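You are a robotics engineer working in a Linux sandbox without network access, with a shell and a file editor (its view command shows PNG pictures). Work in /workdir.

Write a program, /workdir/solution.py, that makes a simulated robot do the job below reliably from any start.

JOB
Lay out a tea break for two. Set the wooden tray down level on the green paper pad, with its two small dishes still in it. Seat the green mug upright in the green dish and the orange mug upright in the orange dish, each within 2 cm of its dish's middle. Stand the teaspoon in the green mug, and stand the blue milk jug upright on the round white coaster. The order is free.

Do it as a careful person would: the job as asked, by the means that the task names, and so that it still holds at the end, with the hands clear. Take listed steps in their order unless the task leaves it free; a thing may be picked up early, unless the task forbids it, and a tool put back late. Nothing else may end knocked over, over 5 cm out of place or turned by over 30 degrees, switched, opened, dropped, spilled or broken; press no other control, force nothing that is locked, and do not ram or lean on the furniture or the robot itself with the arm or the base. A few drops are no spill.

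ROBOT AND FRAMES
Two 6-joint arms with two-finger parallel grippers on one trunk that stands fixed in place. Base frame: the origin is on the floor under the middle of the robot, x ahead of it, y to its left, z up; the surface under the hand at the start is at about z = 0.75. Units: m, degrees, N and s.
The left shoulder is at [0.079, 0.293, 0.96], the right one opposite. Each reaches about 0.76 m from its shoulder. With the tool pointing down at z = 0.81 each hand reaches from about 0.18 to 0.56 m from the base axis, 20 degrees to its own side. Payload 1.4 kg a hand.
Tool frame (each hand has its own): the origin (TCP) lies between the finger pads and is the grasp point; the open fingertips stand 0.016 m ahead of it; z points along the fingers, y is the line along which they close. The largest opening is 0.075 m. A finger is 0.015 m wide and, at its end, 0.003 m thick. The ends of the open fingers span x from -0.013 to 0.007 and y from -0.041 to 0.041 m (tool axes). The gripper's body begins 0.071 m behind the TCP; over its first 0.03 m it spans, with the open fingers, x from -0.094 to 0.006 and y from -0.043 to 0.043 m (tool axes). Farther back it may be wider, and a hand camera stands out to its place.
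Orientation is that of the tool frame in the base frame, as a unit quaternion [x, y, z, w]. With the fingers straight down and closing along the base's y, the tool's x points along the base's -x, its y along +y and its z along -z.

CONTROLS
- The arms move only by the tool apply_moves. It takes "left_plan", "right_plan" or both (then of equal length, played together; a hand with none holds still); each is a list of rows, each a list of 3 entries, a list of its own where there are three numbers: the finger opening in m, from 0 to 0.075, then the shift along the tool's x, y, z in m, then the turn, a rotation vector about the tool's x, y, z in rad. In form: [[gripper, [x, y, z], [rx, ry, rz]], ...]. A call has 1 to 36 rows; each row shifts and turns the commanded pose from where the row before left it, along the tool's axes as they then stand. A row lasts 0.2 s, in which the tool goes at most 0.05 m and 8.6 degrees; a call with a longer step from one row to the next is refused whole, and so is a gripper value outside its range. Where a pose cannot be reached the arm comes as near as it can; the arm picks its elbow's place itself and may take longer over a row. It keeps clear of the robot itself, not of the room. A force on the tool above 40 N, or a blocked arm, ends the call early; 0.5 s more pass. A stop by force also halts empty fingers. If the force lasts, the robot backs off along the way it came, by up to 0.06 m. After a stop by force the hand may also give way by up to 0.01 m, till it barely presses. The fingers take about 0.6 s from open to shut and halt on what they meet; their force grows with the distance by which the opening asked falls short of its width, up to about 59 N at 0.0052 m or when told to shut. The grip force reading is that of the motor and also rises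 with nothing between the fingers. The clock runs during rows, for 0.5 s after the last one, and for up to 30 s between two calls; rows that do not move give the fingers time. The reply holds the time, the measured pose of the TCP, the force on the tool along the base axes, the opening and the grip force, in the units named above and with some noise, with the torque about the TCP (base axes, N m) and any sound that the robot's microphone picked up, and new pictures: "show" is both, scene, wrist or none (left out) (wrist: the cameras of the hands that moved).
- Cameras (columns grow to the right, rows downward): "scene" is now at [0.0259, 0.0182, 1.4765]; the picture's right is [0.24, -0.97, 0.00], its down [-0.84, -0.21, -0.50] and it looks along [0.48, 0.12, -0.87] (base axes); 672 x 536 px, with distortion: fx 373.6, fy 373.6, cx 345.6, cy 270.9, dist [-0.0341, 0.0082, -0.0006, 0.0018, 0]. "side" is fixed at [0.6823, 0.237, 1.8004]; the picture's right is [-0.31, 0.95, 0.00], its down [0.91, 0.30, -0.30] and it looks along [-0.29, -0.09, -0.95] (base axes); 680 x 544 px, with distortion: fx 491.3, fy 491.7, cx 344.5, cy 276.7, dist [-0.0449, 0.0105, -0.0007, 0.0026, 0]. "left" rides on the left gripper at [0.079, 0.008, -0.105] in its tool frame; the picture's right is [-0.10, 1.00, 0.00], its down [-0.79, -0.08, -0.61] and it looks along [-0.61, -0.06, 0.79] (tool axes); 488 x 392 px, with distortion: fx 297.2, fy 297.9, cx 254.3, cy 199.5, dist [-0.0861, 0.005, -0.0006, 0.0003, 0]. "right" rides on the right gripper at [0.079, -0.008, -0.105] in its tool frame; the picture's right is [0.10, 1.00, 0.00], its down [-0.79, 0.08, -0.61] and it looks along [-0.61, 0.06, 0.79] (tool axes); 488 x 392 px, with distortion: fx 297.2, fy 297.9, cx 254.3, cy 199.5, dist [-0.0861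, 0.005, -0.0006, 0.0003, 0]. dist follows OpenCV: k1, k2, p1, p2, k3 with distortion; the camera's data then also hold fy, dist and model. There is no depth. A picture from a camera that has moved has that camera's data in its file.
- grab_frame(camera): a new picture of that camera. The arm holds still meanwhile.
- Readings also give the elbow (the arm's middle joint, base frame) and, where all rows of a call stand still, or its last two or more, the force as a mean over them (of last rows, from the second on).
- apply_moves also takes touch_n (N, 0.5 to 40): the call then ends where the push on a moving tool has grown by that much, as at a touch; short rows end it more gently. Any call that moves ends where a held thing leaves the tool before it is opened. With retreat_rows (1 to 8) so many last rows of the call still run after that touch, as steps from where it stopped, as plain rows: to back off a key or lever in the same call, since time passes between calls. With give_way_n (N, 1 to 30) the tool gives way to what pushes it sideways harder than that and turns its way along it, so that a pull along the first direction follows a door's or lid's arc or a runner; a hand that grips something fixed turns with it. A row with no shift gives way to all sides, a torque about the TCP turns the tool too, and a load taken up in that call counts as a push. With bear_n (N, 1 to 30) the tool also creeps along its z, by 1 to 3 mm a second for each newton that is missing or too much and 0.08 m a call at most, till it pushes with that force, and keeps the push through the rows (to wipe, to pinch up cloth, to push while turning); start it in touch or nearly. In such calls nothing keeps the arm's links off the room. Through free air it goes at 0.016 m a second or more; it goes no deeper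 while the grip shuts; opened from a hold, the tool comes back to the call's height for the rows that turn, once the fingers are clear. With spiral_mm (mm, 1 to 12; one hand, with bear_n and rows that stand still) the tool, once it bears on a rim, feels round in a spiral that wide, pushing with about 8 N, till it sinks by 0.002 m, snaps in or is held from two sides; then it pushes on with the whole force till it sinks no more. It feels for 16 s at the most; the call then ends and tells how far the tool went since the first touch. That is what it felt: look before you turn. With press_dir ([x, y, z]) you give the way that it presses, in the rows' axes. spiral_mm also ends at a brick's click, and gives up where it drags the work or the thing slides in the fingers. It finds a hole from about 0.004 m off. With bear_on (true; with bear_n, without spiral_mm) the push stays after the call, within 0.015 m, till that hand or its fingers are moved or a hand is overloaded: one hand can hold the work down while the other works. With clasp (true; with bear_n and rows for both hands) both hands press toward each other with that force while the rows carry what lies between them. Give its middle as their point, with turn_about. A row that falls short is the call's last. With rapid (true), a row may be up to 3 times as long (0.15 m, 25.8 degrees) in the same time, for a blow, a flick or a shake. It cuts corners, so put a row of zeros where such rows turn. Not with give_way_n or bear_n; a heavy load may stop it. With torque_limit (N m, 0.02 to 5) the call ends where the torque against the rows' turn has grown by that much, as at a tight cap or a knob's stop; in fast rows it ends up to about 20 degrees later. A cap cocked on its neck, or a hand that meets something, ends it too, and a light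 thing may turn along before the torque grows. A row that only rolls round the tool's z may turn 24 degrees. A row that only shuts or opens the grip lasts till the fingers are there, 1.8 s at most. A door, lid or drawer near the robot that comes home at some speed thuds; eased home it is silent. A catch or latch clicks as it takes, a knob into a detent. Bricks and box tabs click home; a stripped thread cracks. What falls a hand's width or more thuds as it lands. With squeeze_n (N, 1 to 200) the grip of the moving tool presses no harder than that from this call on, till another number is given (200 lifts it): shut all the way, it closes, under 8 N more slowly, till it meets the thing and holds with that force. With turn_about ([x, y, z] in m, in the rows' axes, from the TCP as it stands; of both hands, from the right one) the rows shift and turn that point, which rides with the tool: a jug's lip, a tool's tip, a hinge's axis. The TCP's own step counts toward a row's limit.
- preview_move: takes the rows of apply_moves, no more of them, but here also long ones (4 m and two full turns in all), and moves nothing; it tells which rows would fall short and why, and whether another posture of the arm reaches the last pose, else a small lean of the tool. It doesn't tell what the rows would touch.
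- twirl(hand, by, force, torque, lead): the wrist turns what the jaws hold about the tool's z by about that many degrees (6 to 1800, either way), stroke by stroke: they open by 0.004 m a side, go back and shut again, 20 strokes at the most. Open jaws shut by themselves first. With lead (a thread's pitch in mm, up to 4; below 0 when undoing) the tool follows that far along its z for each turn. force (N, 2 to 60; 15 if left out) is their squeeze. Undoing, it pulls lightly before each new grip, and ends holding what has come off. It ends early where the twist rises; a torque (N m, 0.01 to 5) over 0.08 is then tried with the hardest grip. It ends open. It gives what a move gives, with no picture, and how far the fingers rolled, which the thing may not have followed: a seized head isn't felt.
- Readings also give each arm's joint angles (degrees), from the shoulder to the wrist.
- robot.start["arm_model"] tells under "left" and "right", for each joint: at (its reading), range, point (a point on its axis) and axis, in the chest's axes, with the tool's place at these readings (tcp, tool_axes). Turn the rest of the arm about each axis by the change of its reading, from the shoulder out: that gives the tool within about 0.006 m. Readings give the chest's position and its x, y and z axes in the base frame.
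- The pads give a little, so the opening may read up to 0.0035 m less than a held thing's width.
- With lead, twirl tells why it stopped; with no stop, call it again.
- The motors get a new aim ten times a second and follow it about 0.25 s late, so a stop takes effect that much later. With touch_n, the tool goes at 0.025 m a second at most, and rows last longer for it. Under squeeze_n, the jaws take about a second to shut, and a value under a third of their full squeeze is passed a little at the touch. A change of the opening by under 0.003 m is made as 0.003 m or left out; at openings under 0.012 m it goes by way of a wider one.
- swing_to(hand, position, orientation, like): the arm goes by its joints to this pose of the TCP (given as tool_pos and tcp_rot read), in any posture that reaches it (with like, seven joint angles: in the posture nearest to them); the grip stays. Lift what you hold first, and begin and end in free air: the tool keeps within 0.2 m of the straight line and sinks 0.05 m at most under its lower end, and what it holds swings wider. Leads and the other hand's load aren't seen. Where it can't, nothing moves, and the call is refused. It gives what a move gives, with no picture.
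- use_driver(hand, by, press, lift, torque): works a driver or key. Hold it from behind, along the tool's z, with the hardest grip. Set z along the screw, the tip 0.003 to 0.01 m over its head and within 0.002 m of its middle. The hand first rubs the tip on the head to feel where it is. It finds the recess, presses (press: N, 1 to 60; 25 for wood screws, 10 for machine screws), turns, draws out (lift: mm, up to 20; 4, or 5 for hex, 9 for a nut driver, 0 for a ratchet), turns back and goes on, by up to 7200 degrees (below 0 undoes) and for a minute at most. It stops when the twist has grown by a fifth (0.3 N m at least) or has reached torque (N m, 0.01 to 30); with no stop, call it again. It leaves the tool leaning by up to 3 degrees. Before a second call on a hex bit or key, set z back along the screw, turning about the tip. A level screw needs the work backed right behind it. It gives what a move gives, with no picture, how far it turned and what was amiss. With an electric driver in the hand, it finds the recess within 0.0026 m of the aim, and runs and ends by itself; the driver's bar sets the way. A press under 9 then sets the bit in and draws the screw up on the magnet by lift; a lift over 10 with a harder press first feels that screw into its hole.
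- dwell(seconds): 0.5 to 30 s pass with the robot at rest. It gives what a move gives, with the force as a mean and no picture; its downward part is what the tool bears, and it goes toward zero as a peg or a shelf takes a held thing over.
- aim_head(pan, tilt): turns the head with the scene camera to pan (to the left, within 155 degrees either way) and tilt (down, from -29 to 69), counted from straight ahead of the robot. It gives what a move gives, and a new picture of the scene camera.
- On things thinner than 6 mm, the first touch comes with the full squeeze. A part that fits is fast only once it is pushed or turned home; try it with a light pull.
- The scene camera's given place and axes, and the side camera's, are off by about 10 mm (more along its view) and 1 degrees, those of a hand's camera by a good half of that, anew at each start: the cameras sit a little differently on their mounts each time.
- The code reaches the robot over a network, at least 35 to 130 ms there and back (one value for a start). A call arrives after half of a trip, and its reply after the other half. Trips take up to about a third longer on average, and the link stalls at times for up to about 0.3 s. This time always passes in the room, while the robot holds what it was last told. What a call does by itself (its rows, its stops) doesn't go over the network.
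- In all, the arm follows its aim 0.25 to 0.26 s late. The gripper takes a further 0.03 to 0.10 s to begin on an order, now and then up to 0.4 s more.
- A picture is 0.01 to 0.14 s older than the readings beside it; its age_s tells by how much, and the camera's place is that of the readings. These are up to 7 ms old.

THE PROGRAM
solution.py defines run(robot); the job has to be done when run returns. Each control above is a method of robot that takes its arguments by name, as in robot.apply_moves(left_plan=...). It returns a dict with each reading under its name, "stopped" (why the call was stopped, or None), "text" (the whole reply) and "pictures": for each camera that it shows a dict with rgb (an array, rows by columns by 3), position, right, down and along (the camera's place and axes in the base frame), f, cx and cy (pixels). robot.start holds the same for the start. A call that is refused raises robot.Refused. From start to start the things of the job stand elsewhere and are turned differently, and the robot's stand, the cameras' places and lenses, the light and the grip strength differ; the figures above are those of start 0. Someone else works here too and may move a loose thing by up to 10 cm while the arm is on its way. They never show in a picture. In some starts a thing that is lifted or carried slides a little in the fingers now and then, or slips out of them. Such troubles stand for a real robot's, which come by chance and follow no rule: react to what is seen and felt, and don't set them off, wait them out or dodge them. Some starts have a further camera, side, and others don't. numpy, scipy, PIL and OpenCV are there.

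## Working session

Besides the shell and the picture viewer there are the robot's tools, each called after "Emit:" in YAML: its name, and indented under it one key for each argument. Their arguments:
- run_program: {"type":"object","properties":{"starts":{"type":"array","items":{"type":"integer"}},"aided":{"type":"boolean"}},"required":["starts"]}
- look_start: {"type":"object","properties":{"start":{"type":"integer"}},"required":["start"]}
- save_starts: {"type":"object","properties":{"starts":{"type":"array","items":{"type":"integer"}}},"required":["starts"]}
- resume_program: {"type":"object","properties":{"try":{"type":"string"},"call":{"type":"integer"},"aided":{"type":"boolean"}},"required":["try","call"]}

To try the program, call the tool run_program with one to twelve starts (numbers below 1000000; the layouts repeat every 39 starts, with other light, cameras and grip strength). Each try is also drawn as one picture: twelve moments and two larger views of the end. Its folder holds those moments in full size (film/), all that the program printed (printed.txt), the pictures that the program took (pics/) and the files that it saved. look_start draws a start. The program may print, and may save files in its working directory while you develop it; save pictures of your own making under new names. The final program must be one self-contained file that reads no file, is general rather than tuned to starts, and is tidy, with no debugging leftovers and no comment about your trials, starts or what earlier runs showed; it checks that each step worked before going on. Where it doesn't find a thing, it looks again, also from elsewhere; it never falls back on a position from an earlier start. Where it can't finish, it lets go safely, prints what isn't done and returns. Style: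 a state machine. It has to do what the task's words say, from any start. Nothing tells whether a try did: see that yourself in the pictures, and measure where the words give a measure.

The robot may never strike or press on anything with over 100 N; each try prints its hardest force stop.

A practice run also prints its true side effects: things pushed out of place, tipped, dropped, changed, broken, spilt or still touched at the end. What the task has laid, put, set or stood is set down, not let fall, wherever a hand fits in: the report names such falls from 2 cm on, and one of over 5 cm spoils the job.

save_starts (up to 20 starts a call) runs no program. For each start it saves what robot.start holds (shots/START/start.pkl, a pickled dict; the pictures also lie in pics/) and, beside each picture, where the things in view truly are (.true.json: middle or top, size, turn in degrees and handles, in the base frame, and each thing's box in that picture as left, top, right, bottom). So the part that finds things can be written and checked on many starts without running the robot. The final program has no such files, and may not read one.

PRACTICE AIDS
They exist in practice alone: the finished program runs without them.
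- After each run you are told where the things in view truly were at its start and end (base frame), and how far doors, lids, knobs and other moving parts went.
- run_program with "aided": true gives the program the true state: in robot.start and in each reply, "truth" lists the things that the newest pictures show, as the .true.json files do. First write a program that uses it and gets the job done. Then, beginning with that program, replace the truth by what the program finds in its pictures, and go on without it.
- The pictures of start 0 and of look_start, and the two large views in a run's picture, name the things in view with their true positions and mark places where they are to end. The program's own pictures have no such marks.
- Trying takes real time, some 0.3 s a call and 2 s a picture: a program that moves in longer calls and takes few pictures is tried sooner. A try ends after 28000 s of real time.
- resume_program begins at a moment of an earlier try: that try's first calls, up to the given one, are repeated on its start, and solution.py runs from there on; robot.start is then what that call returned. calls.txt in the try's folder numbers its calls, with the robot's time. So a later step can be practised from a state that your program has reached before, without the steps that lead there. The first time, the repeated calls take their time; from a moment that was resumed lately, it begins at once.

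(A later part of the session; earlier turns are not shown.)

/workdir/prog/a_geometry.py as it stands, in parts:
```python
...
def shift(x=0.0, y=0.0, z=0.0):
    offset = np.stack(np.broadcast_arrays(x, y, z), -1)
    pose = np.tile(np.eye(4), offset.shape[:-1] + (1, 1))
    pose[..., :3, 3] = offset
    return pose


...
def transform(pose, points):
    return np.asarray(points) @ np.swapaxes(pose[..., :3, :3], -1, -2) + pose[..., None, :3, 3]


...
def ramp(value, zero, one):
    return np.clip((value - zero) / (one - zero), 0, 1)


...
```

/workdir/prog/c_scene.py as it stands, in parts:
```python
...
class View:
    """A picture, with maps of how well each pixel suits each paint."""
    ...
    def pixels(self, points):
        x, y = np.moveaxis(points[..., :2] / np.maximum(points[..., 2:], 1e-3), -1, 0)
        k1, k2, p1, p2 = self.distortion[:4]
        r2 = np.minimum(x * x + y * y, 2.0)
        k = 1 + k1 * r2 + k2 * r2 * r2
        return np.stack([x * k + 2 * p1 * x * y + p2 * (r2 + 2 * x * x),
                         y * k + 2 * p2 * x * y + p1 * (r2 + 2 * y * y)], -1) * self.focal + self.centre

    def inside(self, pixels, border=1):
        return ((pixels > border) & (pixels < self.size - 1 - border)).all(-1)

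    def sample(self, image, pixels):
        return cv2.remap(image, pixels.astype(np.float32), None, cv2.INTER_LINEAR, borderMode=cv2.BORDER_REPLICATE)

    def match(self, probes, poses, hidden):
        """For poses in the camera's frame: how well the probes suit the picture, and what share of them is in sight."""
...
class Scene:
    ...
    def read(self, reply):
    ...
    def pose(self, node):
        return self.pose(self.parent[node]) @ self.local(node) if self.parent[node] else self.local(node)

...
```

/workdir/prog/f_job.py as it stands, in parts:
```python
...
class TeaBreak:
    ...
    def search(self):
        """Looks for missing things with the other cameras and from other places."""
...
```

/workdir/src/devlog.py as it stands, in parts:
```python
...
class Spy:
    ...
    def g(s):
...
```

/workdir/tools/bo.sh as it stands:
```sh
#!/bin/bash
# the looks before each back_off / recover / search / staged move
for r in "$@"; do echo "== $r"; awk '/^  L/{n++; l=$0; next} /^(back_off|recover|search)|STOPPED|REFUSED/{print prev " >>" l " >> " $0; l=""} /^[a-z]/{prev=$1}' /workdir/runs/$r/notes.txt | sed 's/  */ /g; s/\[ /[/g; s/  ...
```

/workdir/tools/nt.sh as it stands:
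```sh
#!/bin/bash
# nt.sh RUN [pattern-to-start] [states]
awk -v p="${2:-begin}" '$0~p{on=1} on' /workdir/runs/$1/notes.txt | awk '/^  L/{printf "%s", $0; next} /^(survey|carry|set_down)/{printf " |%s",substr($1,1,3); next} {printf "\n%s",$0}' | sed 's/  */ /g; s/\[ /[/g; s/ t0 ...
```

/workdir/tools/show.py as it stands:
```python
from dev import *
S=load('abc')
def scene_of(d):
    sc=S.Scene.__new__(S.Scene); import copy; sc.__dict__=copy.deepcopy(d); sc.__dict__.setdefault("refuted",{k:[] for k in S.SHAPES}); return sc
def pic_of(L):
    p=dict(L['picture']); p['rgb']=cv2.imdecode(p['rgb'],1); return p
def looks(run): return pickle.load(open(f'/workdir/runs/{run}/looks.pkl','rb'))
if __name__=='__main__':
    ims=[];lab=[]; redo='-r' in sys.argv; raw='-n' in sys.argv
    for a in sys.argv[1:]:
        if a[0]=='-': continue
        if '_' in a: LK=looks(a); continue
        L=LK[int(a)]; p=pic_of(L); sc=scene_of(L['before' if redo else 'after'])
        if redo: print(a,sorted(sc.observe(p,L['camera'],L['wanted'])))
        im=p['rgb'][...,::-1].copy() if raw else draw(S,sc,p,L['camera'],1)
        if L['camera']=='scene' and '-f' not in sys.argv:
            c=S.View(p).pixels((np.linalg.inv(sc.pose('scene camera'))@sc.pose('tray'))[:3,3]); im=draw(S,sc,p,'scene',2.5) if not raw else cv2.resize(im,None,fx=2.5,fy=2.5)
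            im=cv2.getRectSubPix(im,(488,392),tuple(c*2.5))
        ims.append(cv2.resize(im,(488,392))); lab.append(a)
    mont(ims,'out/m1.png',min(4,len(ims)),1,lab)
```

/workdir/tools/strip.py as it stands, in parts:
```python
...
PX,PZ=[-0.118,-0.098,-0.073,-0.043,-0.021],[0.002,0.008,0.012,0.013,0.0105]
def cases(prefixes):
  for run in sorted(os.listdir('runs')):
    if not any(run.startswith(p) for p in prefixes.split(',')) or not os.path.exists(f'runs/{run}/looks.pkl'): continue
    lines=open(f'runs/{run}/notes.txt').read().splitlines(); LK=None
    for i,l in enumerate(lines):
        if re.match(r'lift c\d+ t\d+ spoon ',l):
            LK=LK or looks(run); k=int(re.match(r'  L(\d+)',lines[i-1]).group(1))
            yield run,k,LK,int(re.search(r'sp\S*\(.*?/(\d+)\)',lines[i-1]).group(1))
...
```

View /workdir/out/m1.png

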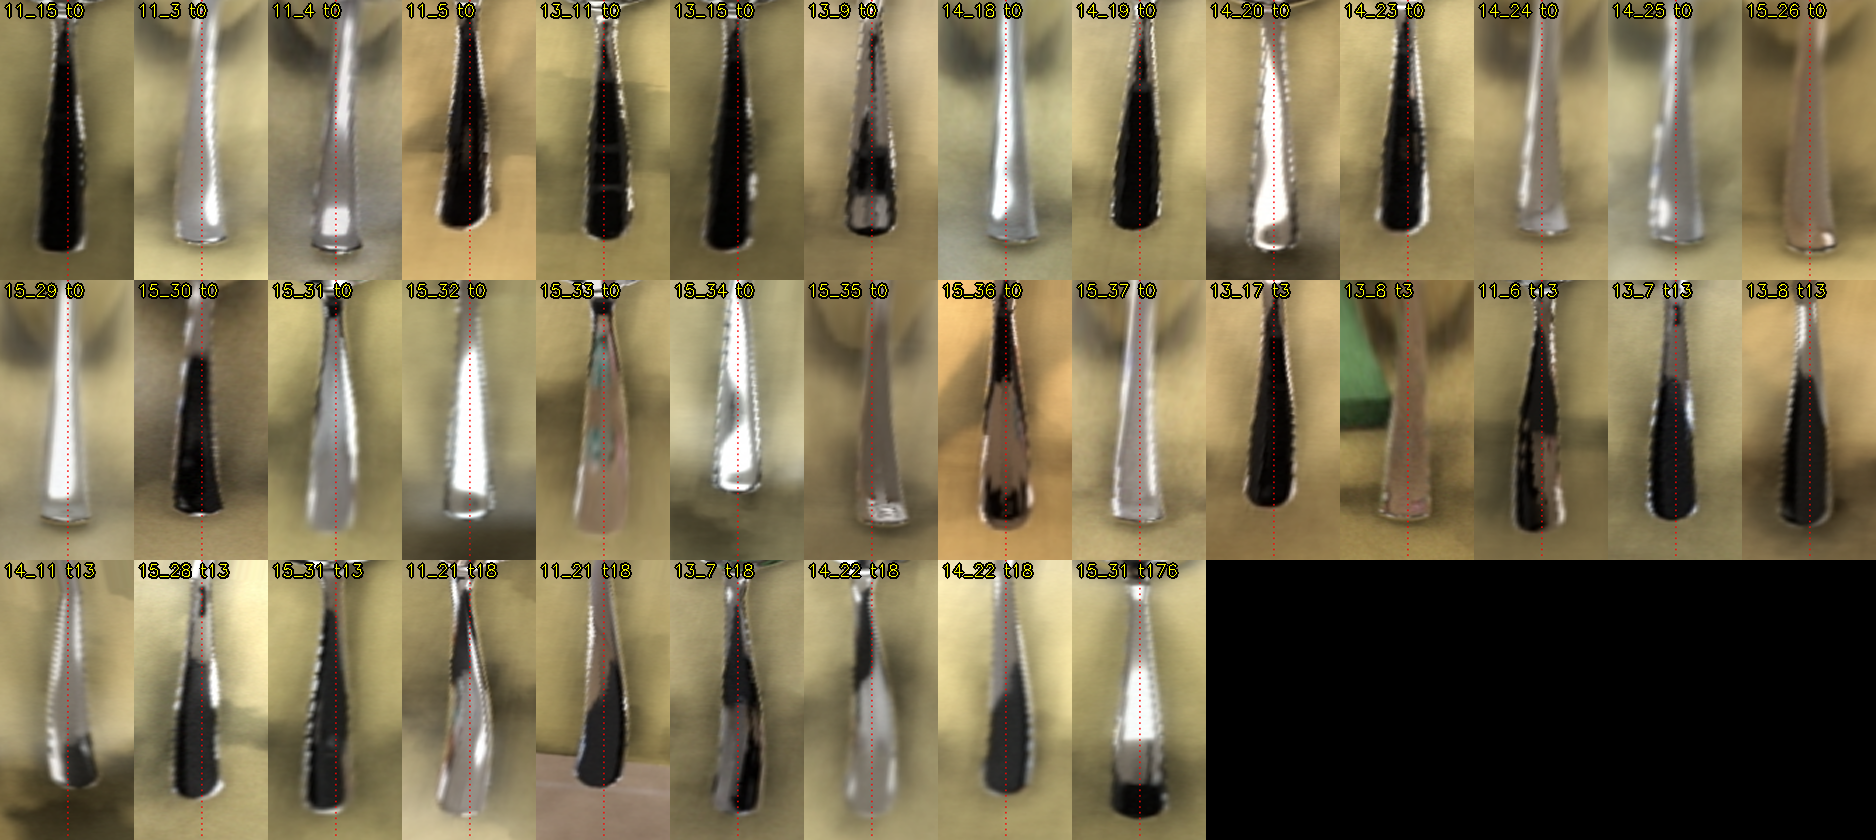

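```bash
cd /workdir && export OMP_NUM_THREADS=1; cat > tools/rollfit.py <<'E'
from strip import *
def stem_profile(L):
    sc=scene_of(L['after']); view=S.View(pic_of(L)); camera=L['camera']
    into=np.linalg.inv(sc.pose(camera+' camera'))@sc.pose('spoon')
    y,x=np.meshgrid(np.linspace(-.008,.008,65),np.arange(-.028,-.14,-.001)); z=np.interp(x,PX,PZ)
    px=view.pixels(S.transform(into,np.dstack([x,y,z])))
    c=view.sample(view.colour,px)
    t=np.linspace(0,1,65)[:,None]; back=c[:,:4].mean(1)[:,None]*(1-t)+c[:,-4:].mean(1)[:,None]*t
    d=np.linalg.norm((c-back)*(1,1,W),axis=2)
    steel=S.ramp(d,LO,HI)
    ok=view.inside(px).all(1)
    return x[:,0],y[0],z[:,0],steel,ok
def fit(L):
    x,y,z,steel,ok=stem_profile(L)
    there=np.sort(steel,1)[:,-10]
    e=np.argmax(np.cumsum((there-.5)*ok)); end=x[e]
    filled=np.minimum(np.maximum.accumulate(steel,1),np.maximum.accumulate(steel[:,::-1],1)[:,::-1])
    filled=filled/np.maximum(filled.max(1,keepdims=True),.1)
    mid=(filled*y).sum(1)/np.maximum(filled.sum(1),1e-3)
    use=ok&(x>end+.004)&(there>.5)
    zz=np.interp(x-(end+.118),PX,PZ)
    A=np.c_[np.ones(len(x)),x,zz][use]; b=mid[use]; w=np.ones(len(b))
    if use.sum()<20: return end,np.nan,0,use.sum()
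    for _ in range(4):
        p=np.linalg.lstsq(A*w[:,None],b*w,rcond=None)[0]; r=b-A@p; w=1/np.sqrt(1+(r/.0003)**2)
    return end,np.degrees(np.arcsin(np.clip(p[2],-1,1))),np.sqrt(np.mean(r**2))*1000,use.sum()
W,LO,HI=map(float,sys.argv[2].split(','))
for run,k,LK,tilt in sorted(cases(sys.argv[1]),key=lambda c:c[3]):
    R=[fit(LK[kk]) for kk in range(k-2,k+1) if LK[kk]['camera'] in S.SIDES]
    print('%-12s t%-3d'%(run,tilt),'end',*['%3.0f'%((r[0]+.118)*1000) for r in R],' roll',*['%4.0f'%r[1] for r in R],' rms',*['%.2f'%r[2] for r in R],' n',*[r[3] for r in R])
E
python3 tools/rollfit.py 011,013,014,015 0.2,0.06,0.16
```

```text
011_start15  t0   end  -2  -3  -2  roll    6    7    7  rms 0.14 0.16 0.16  n 88 89 88
011_start3   t0   end   2   2   2  roll   -7   -7   -7  rms 0.08 0.09 0.21  n 84 84 84
011_start4   t0   end  -0  -0  -1  roll   -6    1   -2  rms 0.18 0.27 0.30  n 81 75 74
011_start5   t0   end   6   6   8  roll    6    8   11  rms 0.18 0.12 0.07  n 80 80 78
013_start11  t0   end   5   5   4  roll    1    4    5  rms 0.15 0.12 0.09  n 81 81 82
013_start15  t0   end  -2  -2  -1  roll    4    7   10  rms 0.18 0.17 0.15  n 88 88 87
013_start9   t0   end   5   5   5  roll    4    4    4  rms 0.11 0.13 0.12  n 81 81 81
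014_start18  t0   end   3   3   4  roll   -4   -4   -4  rms 0.14 0.15 0.14  n 83 83 82
014_start19  t0   end   5   6   8  roll   -1   -1    2  rms 0.14 0.11 0.07  n 81 80 78
014_start20  t0   end  -0  -0  -1  roll   -1   -1    2  rms 0.13 0.14 0.12  n 86 86 85
014_start23  t0   end   9   7   6  roll    5   10    7  rms 0.26 0.22 0.11  n 77 79 80
014_start24  t0   end   4   5   6  roll    6   -2  -10  rms 0.27 0.13 0.18  n 82 81 80
014_start25  t0   end   3   3   3  roll   -1   -7   -8  rms 0.11 0.17 0.16  n 83 83 83
015_start26  t0   end  -1  -1  -1  roll   -5   -6  -14  rms 0.29 0.24 0.13  n 87 87 87
015_start29  t0   end   4   4   1  roll    3    1   -1  rms 0.19 0.25 0.09  n 82 82 85
015_start30  t0   end   5   6   5  roll   -2    3   -9  rms 0.13 0.20 0.21  n 81 80 81
015_start31  t0   end  -1  -3  -2  roll    7    8    8  rms 0.08 0.07 0.09  n 87 89 88
015_start32  t0   end  -0   3  13  roll    0    1    3  rms 0.29 0.19 0.18  n 86 83 73
015_start33  t0   end  -0  -1  -2  roll   12   12   13  rms 0.22 0.16 0.13  n 86 87 88
015_start34  t0   end  11  14  14  roll    4    5   10  rms 0.07 0.08 0.12  n 74 70 71
015_start35  t0   end   1   1   2  roll    0  -10  -13  rms 0.21 0.17 0.18  n 85 85 74
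015_start36  t0   end  -0  -0  -0  roll   -0   -1    2  rms 0.23 0.23 0.15  n 86 83 86
015_start37  t0   end   2   2   3  roll   -0    0   -1  rms 0.14 0.15 0.11  n 84 84 83
013_start17  t3   end   9  10   8  roll    5   17   10  rms 0.24 0.17 0.10  n 77 76 78
013_start8   t3   end   4   4   4  roll   20   17    8  rms 0.27 0.28 0.56  n 82 82 82
011_start6   t13  end  -0  -0  -1  roll   -6   -7   -5  rms 0.25 0.16 0.24  n 86 86 87
013_start7   t13  end   4   4   4  roll   -5   -2    1  rms 0.18 0.13 0.12  n 82 82 82
013_start8   t13  end   1   1   1  roll   -4   -2   -2  rms 0.13 0.08 0.21  n 85 84 85
014_start11  t13  end   7   7   8  roll  -16  -21  -10  rms 0.17 0.14 0.15  n 75 73 72
015_start28  t13  end   4   4   4  roll   -7   -2   -1  rms 0.23 0.14 0.17  n 80 81 82
015_start31  t13  end   2   1  -2  roll  -14   -5   -3  rms 0.31 0.26 0.12  n 84 85 88
011_start21  t18  end  -3  -5  -2  roll   26   24   25  rms 0.34 0.35 0.30  n 89 91 88
011_start21  t18  end  10   8   9  roll    9   10   19  rms 0.11 0.13 0.20  n 76 78 77
013_start7   t18  end  -0  -1  -2  roll   15   13   14  rms 0.36 0.22 0.21  n 86 87 88
014_start22  t18  end  -3  -4  -3  roll   18   18   17  rms 0.25 0.23 0.22  n 89 90 89
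014_start22  t18  end   5   3   5  roll   11   11   15  rms 0.18 0.18 0.20  n 81 83 81
015_start31  t176 end  -0  -1  -3  roll    5    5    1  rms 0.16 0.12 0.12  n 86 87 89
```

```bash
cd /workdir && export OMP_NUM_THREADS=1; cat > /tmp/a.py <<'E'
import sys; sys.path.insert(0,'tools')
from show import *
import re
for run in sorted(os.listdir('runs')):
    if not run[:3] in ('010','011','013','014','015') or not os.path.exists(f'runs/{run}/looks.pkl'): continue
    lines=open(f'runs/{run}/notes.txt').read().splitlines(); LK=None
    for i,l in enumerate(lines):
        if re.match(r'lift c\d+ t\d+ spoon\*? ',l):
            LK=LK or looks(run); k=int(re.match(r'  L(\d+)',lines[i-1]).group(1))
            L=LK[k]; sc=scene_of(L['after']); g=np.linalg.inv(sc.pose('spoon'))@sc.pose(L['camera'])
            tip=(g@S.shift(z=.016))[:3,3]; yv=g[:3,1]
            skew=np.degrees(np.arctan(yv[0]/yv[1])); lean=np.degrees(np.arcsin(yv[2]*np.sign(yv[1])))
            t=[]
            for m in lines[i-1:i+16]:
                s=re.search(r'sp\S*\(.*?/(\d+)\)',m)
                if m.startswith('survey'): break
                if m.lstrip().startswith('STOP'): t.append('LOST')
                if m.startswith('let_go'): t.append('|'+m.split()[-1][-3:])
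                if s: t.append(s.group(1))
            if '*' in l or int(t[0])>5 or 'LOST' in t or float(l.split('gap')[1].split()[0])<4: print('%-12s'%run,l.split()[3],re.search('gap\S*',l).group(0),'x%4.0f y%2.0f skew%3.0f lean%3.0f tilt%3.0f'%(tip[0]*1e3,tip[1]*1e3,skew,lean,np.degrees(np.arctan2(g[0,2],-g[2,2]))),*t)
E
python3 /tmp/a.py
```

```text
010_start12  spoon* gap6.0 x -66 y 3 skew -2 lean 13 tilt 10 0 13 13 13 14 14 |0] 18
010_start12  spoon gap7.4 x -96 y-0 skew -1 lean -0 tilt 20 18 18 96 96 97 97 101 100 LOST
010_start16  spoon* gap1.8 x -64 y-2 skew 19 lean -5 tilt 38 0 87 88 88 87 89 |4] 13
010_start16  spoon* gap1.9 x -64 y-0 skew 17 lean -6 tilt 18 13 87 88 88 88 87 87 |1] 13
010_start16  spoon gap8.3 x -96 y 2 skew  0 lean  1 tilt -0 13 14 LOST
010_start21  spoon* gap1.9 x -64 y 0 skew-17 lean 11 tilt  7 0 75 80 78 73 73 |0] 18
010_start38  spoon* gap6.5 x -81 y-2 skew 22 lean  9 tilt-37 18 16 14 14 14 13 |-3] 18
010_start38  spoon gap8.0 x -95 y-0 skew  0 lean  0 tilt -0 18 18 88 88 88 89 |14] 95
011_start21  spoon* gap1.9 x -66 y-1 skew-21 lean 10 tilt 26 0 74 79 78 76 76 |1] 18
011_start21  spoon gap1.5 x -85 y-1 skew  0 lean -0 tilt-10 18 90 90 90 90 |2] 18
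011_start21  spoon gap7.8 x -97 y-0 skew -0 lean -1 tilt 10 18 16 86 86 86 86 85 83 LOST
011_start5   spoon* gap5.6 x -52 y-0 skew -0 lean -0 tilt-30 0 5 4 4 5 4 |-1] 0
011_start6   spoon* gap6.3 x -67 y-4 skew -3 lean -6 tilt-31 0 6 4 4 5 |1] 0
011_start6   spoon gap7.3 x -86 y-2 skew -1 lean  0 tilt  0 13 13 85 85 86 86 86 87 |-4] 68
013_start11  spoon* gap5.9 x -52 y 1 skew  0 lean  0 tilt-40 0 6 5 5 6 |1] 0
013_start17  spoon* gap6.3 x -64 y 1 skew  0 lean  0 tilt-40 0 2 3 3 3 |1] 3
013_start7   spoon* gap5.5 x -49 y 1 skew  0 lean -0 tilt-30 0 11 11 11 12 |-1] 13
013_start7   spoon gap7.9 x -96 y 0 skew -0 lean  0 tilt 10 13 15 LOST
013_start7   spoon* gap2.1 x -63 y 0 skew-15 lean  0 tilt-39 13 88 88 88 88 |-1] 18
013_start7   spoon gap7.2 x -87 y-1 skew -0 lean -0 tilt -0 18 18 87 87 87 87 87 |0] 68
013_start8   spoon* gap6.1 x -65 y 3 skew  3 lean  6 tilt-30 0 20 19 19 21 21 |1] 13
013_start8   spoon gap7.8 x -94 y 0 skew -1 lean -0 tilt 10 13 14 LOST
014_start11  spoon* gap5.5 x -50 y 0 skew -0 lean  0 tilt-40 0 14 15 15 14 14 |1] 13
014_start11  spoon gap7.8 x -97 y-1 skew  0 lean -0 tilt 20 13 14 86 86 87 87 88 87 |0] 66
014_start19  spoon* gap6.1 x -65 y-1 skew -0 lean -0 tilt-30 0 6 5 5 5 |-1] 0
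014_start22  spoon gap7.5 x -89 y 1 skew  0 lean  0 tilt-11 18 92 91 91 91 |2] 18
014_start22  spoon gap8.0 x -95 y 1 skew -0 lean  0 tilt 10 18 10 88 88 88 89 90 |2] 70
014_start23  spoon* gap6.2 x -63 y-2 skew  0 lean  0 tilt-40 0 1 2 2 2 |0] 0
015_start28  spoon* gap6.1 x -65 y-1 skew -3 lean -6 tilt-30 0 15 14 14 15 15 |0] 13
015_start28  spoon gap8.0 x -95 y 0 skew -0 lean  0 tilt 10 13 14 87 87 87 87 85 86 |-1] 64
015_start31  spoon gap7.8 x -97 y-0 skew -0 lean -0 tilt -0 13 15 LOST
015_start31  spoon* gap6.3 x -63 y-1 skew -0 lean  0 tilt -0 176 176 175 175 174 |1] 176
015_start31  spoon gap8.1 x -97 y 1 skew  1 lean  0 tilt 20 176 176 89 89 88 89 |-1] 72
015_start36  spoon* gap2.3 x -52 y 0 skew 12 lean -5 tilt-31 0 85 85 85 86 |2] 0/tmp/a.py:20: SyntaxWarning: invalid escape sequence '\S'
  if '*' in l or int(t[0])>5 or 'LOST' in t or float(l.split('gap')[1].split()[0])<4: print('%-12s'%run,l.split()[3],re.search('gap\S*',l).group(0),'x%4.0f y%2.0f skew%3.0f lean%3.0f tilt%3.0f'%(tip[0]*1e3,tip[1]*1e3,skew,lean,np.degrees(np.arctan2(g[0,2],-g[2,2]))),*t)
```

```bash
cd /workdir && export OMP_NUM_THREADS=1; sed -n 258,282p prog/c_scene.py; cat tools/testplan.py; W=200 tools/bo.sh 015_start26 015_start28 015_start31 015_start32 015_start37; tools/nt.sh 015_start32 begin 8 300; tools/nt.sh 015_start37 "^approach.*jug" 12 300; ls src
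```

```text
    def centre_in_hand(self, name):
        return transform(self.in_hand(name), SKINS[name][:, :3]).mean(0)

    def lose(self, name):
        """Notes that a thing has left the hand and has come to rest somewhere below."""
        pose = self.pose(name)
        if name == "spoon" and np.hypot(*(pose - self.pose("green mug"))[:2, 3]) < MUG_RADIUS:
            self.reset(name, "green mug", shift(z=MUG_FLOOR) @ SPOON_UPRIGHT, SET_DOWN)
        else:
            self.put(name, levelled(pose, self.floor_under(name, *pose[:2, 3])))
        self.missing |= set(with_contents(name))

    def put(self, name, pose, deviation=STANDING):
        carrier = "tray" if name in DISHES.values() and "tray" in self.base else None
        self.reset(name, carrier, np.linalg.inv(self.pose(carrier)) @ pose if carrier else pose, deviation)

    def move(self, name, pose):
        """Puts a thing where it has been found, and leaves its contents where they are."""
        contents = {dish: self.pose(dish) for dish in with_contents(name)[1:] if dish in self.base}
        for thing, place in {name: pose, **contents}.items():
            self.put(thing, place)

    def floor_under(self, name, x, y):
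        """The height at which a thing would stand at these places."""
        floor = np.full(np.shape(x), TABLE + TRAY_FLOOR * (name in DISHES.values()))
from dev import *
S=load('abd')
class Fake:
    def __init__(s,W):
        s.W=W; s.parent={k:None for k in W}; s.parent['green dish']=s.parent['orange dish']='tray'
    def is_bare(s,p,r): return np.full(len(p),True)
    def known(s): return list(s.W)
    def pose(s,n): return s.W[n]
    def move(s,n,T):
        for k in s.W:
            if s.parent[k]==n: s.W[k]=T@np.linalg.inv(s.W[n])@s.W[k]
        s.W[n]=T
def ang(T):
    return 'tilt%3.0f lean%3.0f'%(180-S.tilt_of(T),np.degrees(np.arcsin(T[2,1])))
for n in (map(int,sys.argv[1:]) if sys.argv[1:] else range(39)):
    sc=Fake(true_poses(S,truth(n))); P=S.Planner(sc); out=[]; t0=time.time()
    for name in ('tray','green mug','orange mug','jug','spoon'):
        for k in range(3):
            p=P.plan(name)
            if p is None: out.append(name+' NONE'); break
            a=sc.pose(p.name)@p.grasp; b=p.goal@p.hold
            out.append('%s%s %s %.1f %d/%d>%d'%(p.name[:3],'' if p.final else '*',p.side[0],p.cost,round(180-S.tilt_of(a)),round(np.degrees(np.arcsin(a[2,1]))),round(180-S.tilt_of(b))))
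            if name=='tray': out[-1]+=' @%s'%np.round((p.grasp@S.shift(z=.016))[:2,3]*1000).astype(int)
            sc.move(p.name,p.goal)
            if p.final: break
    print(n,' | '.join(out),'%.0fs'%(time.time()-t0),flush=True)
== 015_start26
approach >> L26ri om(-1 1 0 y-19) >> back_off c61 t122 orange mug r [381 -225 868] gap39.7 off[46 -55 -56 -6 0 -17]
== 015_start28
survey >> L68sc sp?(-9 -15 9 y-150 t90/64) MISSING ['spoon'] >> search c159 t287 
== 015_start31
carry >> L58ri gm?(3 3 0 t1/0) sp?(-2 0 -4 t5/15) >> STOPPED 139 stopped in row 20 (right hand): the held thing left the tool; the comm
carry >> >> recover c139 t258 spoon r [549 -148 1030] gap0.0
recover >> >> back_off c139 t258 spoon r [549 -148 1030] gap0.0 off[43 -4 -263 -12 -43 -6]
== 015_start32
survey >> L11sc tr(-1 1 1 y-1 t1/0) MISSING ['pad'] >> search c27 t63 
== 015_start37
approach >> L32le ju(1 -2 0 y-25) >> back_off c78 t159 jug l [500 161 888] gap74.9 off[-15 -10 -138 -28 0 -8]
lift >> L36le ju(2 2 0 y1) >> STOPPED 91 stopped in row 10 (left hand): the held thing left the tool; the comma
lift >> >> recover c91 t188 jug l [635 175 882] gap0.0
recover >> >> back_off c91 t188 jug l [635 175 882] gap0.0 off[-42 2 -15 0 -3 -1]
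begin c0 t0 L0sc gm(-41 402 0 y1) gd(-32 84 0) pa(22 -3 0) MISSING ['orange dish', 'orange mug', 'spoon'] |sur L1sc MISSING []
approach c4 t13 tray r [251 -520 1020] gap75.0 cost4.5 tilt14 L2ri tr(-1 1 0 y-1) L3ri tr(-1 1 0 y-1) 
grasp c8 t30 tray r [412 -107 817] gap30.0 off[-3 -1 -40 0 0 0] L4ri tr(-1 1 0) 
lift c11 t35 tray r [411 -101 777] gap5.5 off[0 0 0 0 0 0] L5ri pa(2 0 0) tr(-1 2 3 y-1) |car L6sc pa?(2 -2 0 y-1) tr?(0 3 3 t1/1) L7ri pa?(5 0 0 y-1) tr(-1 2 3 t1/1) L8ri pa?(5 0 0 y-1) tr(-1 2 2 y-1) |set L9ri pa?(4 0 0) tr(-2 2 2 y-1) 
let_go c21 t50 tray r [220 -91 784] gap5.5 off[0 2 0] L10ri tr(-3 2 0 y-1 t1/0) |sur L11sc tr(-1 1 1 y-1 t1/0) MISSING ['pad']
search c27 t63 L12si tr(0 1 1 t1/0) MISSING []
approach c28 t63 green mug l [250 522 1020] gap75.0 cost0.2 tilt0 L13le gm(5 -1 0 y-1) L14le gm(6 -1 0 y-2) L15le gm(6 -1 0 y-2) 
grasp c34 t77 green mug l [306 156 871] gap40.0 off[1 -2 -38 0 1 0] L16le gm(6 -1 0 y-2) 

approach c76 t154 jug l [249 520 1020] gap27.0 cost4.1 tilt74 L32le ju(1 -2 0 y-25) 
back_off c78 t159 jug l [500 161 888] gap74.9 off[-15 -10 -138 -28 0 -8] |sur L33sc ju(1 2 0) 
approach c83 t170 jug l [249 519 1017] gap74.9 cost4.8 tilt75 L34le ju(2 0 0 y1) L35le ju(2 2 0 y1) 
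grasp c87 t179 jug l [597 171 852] gap74.9 off[-5 -3 -37 0 0 0] L36le ju(2 2 0 y1) 
lift c90 t185 jug l [630 177 839] gap60.9 off[0 0 0 0 0 0]
 STOPPED 91 stopped in row 10 (left hand): the held thing left the tool; the comma
recover c91 t188 jug l [635 175 882] gap0.0
back_off c91 t188 jug l [635 175 882] gap0.0 off[-42 2 -15 0 -3 -1] |sur L37sc ju(0 0 0 y-1) 
approach c96 t199 jug l [248 519 1017] gap74.8 cost5.6 tilt75 L38le ju(0 0 0 y-1) L39le ju(1 0 0) 
grasp c100 t209 jug l [594 155 853] gap74.8 off[-6 0 -39 1 0 0] L40le ju(1 1 0) 
lift c103 t215 jug l [624 175 838] gap60.4 off[0 0 0 0 0 0] L41le ju(0 0 2 y1 t1/0) co?(0 2 0) |car L42sc ju?(2 1 1 y1 t1/1) co(0 2 0) L43le ju(3 2 1 y2 t2/1) co?(0 2 0) L44le ju(2 2 3 y2 t0/1) co?(0 2 0) |set L45le ju(2 1 3 y1 t0/1) co?(0 2 0) L46le ju(3 3 4 y1 t0/1) co?(0 2 0) L47le ju(2 -1 4 y1 t
let_go c118 t234 jug l [811 212 844] gap60.4 off[5 -2 1] L48le ju(2 1 1 y1) |sur L49sc ju(0 1 0 y1) 

core0.py
devlog.py
e1.py
e2.py
explore_lib.py
kin.py
spoononly.py
stub_scene.py
```

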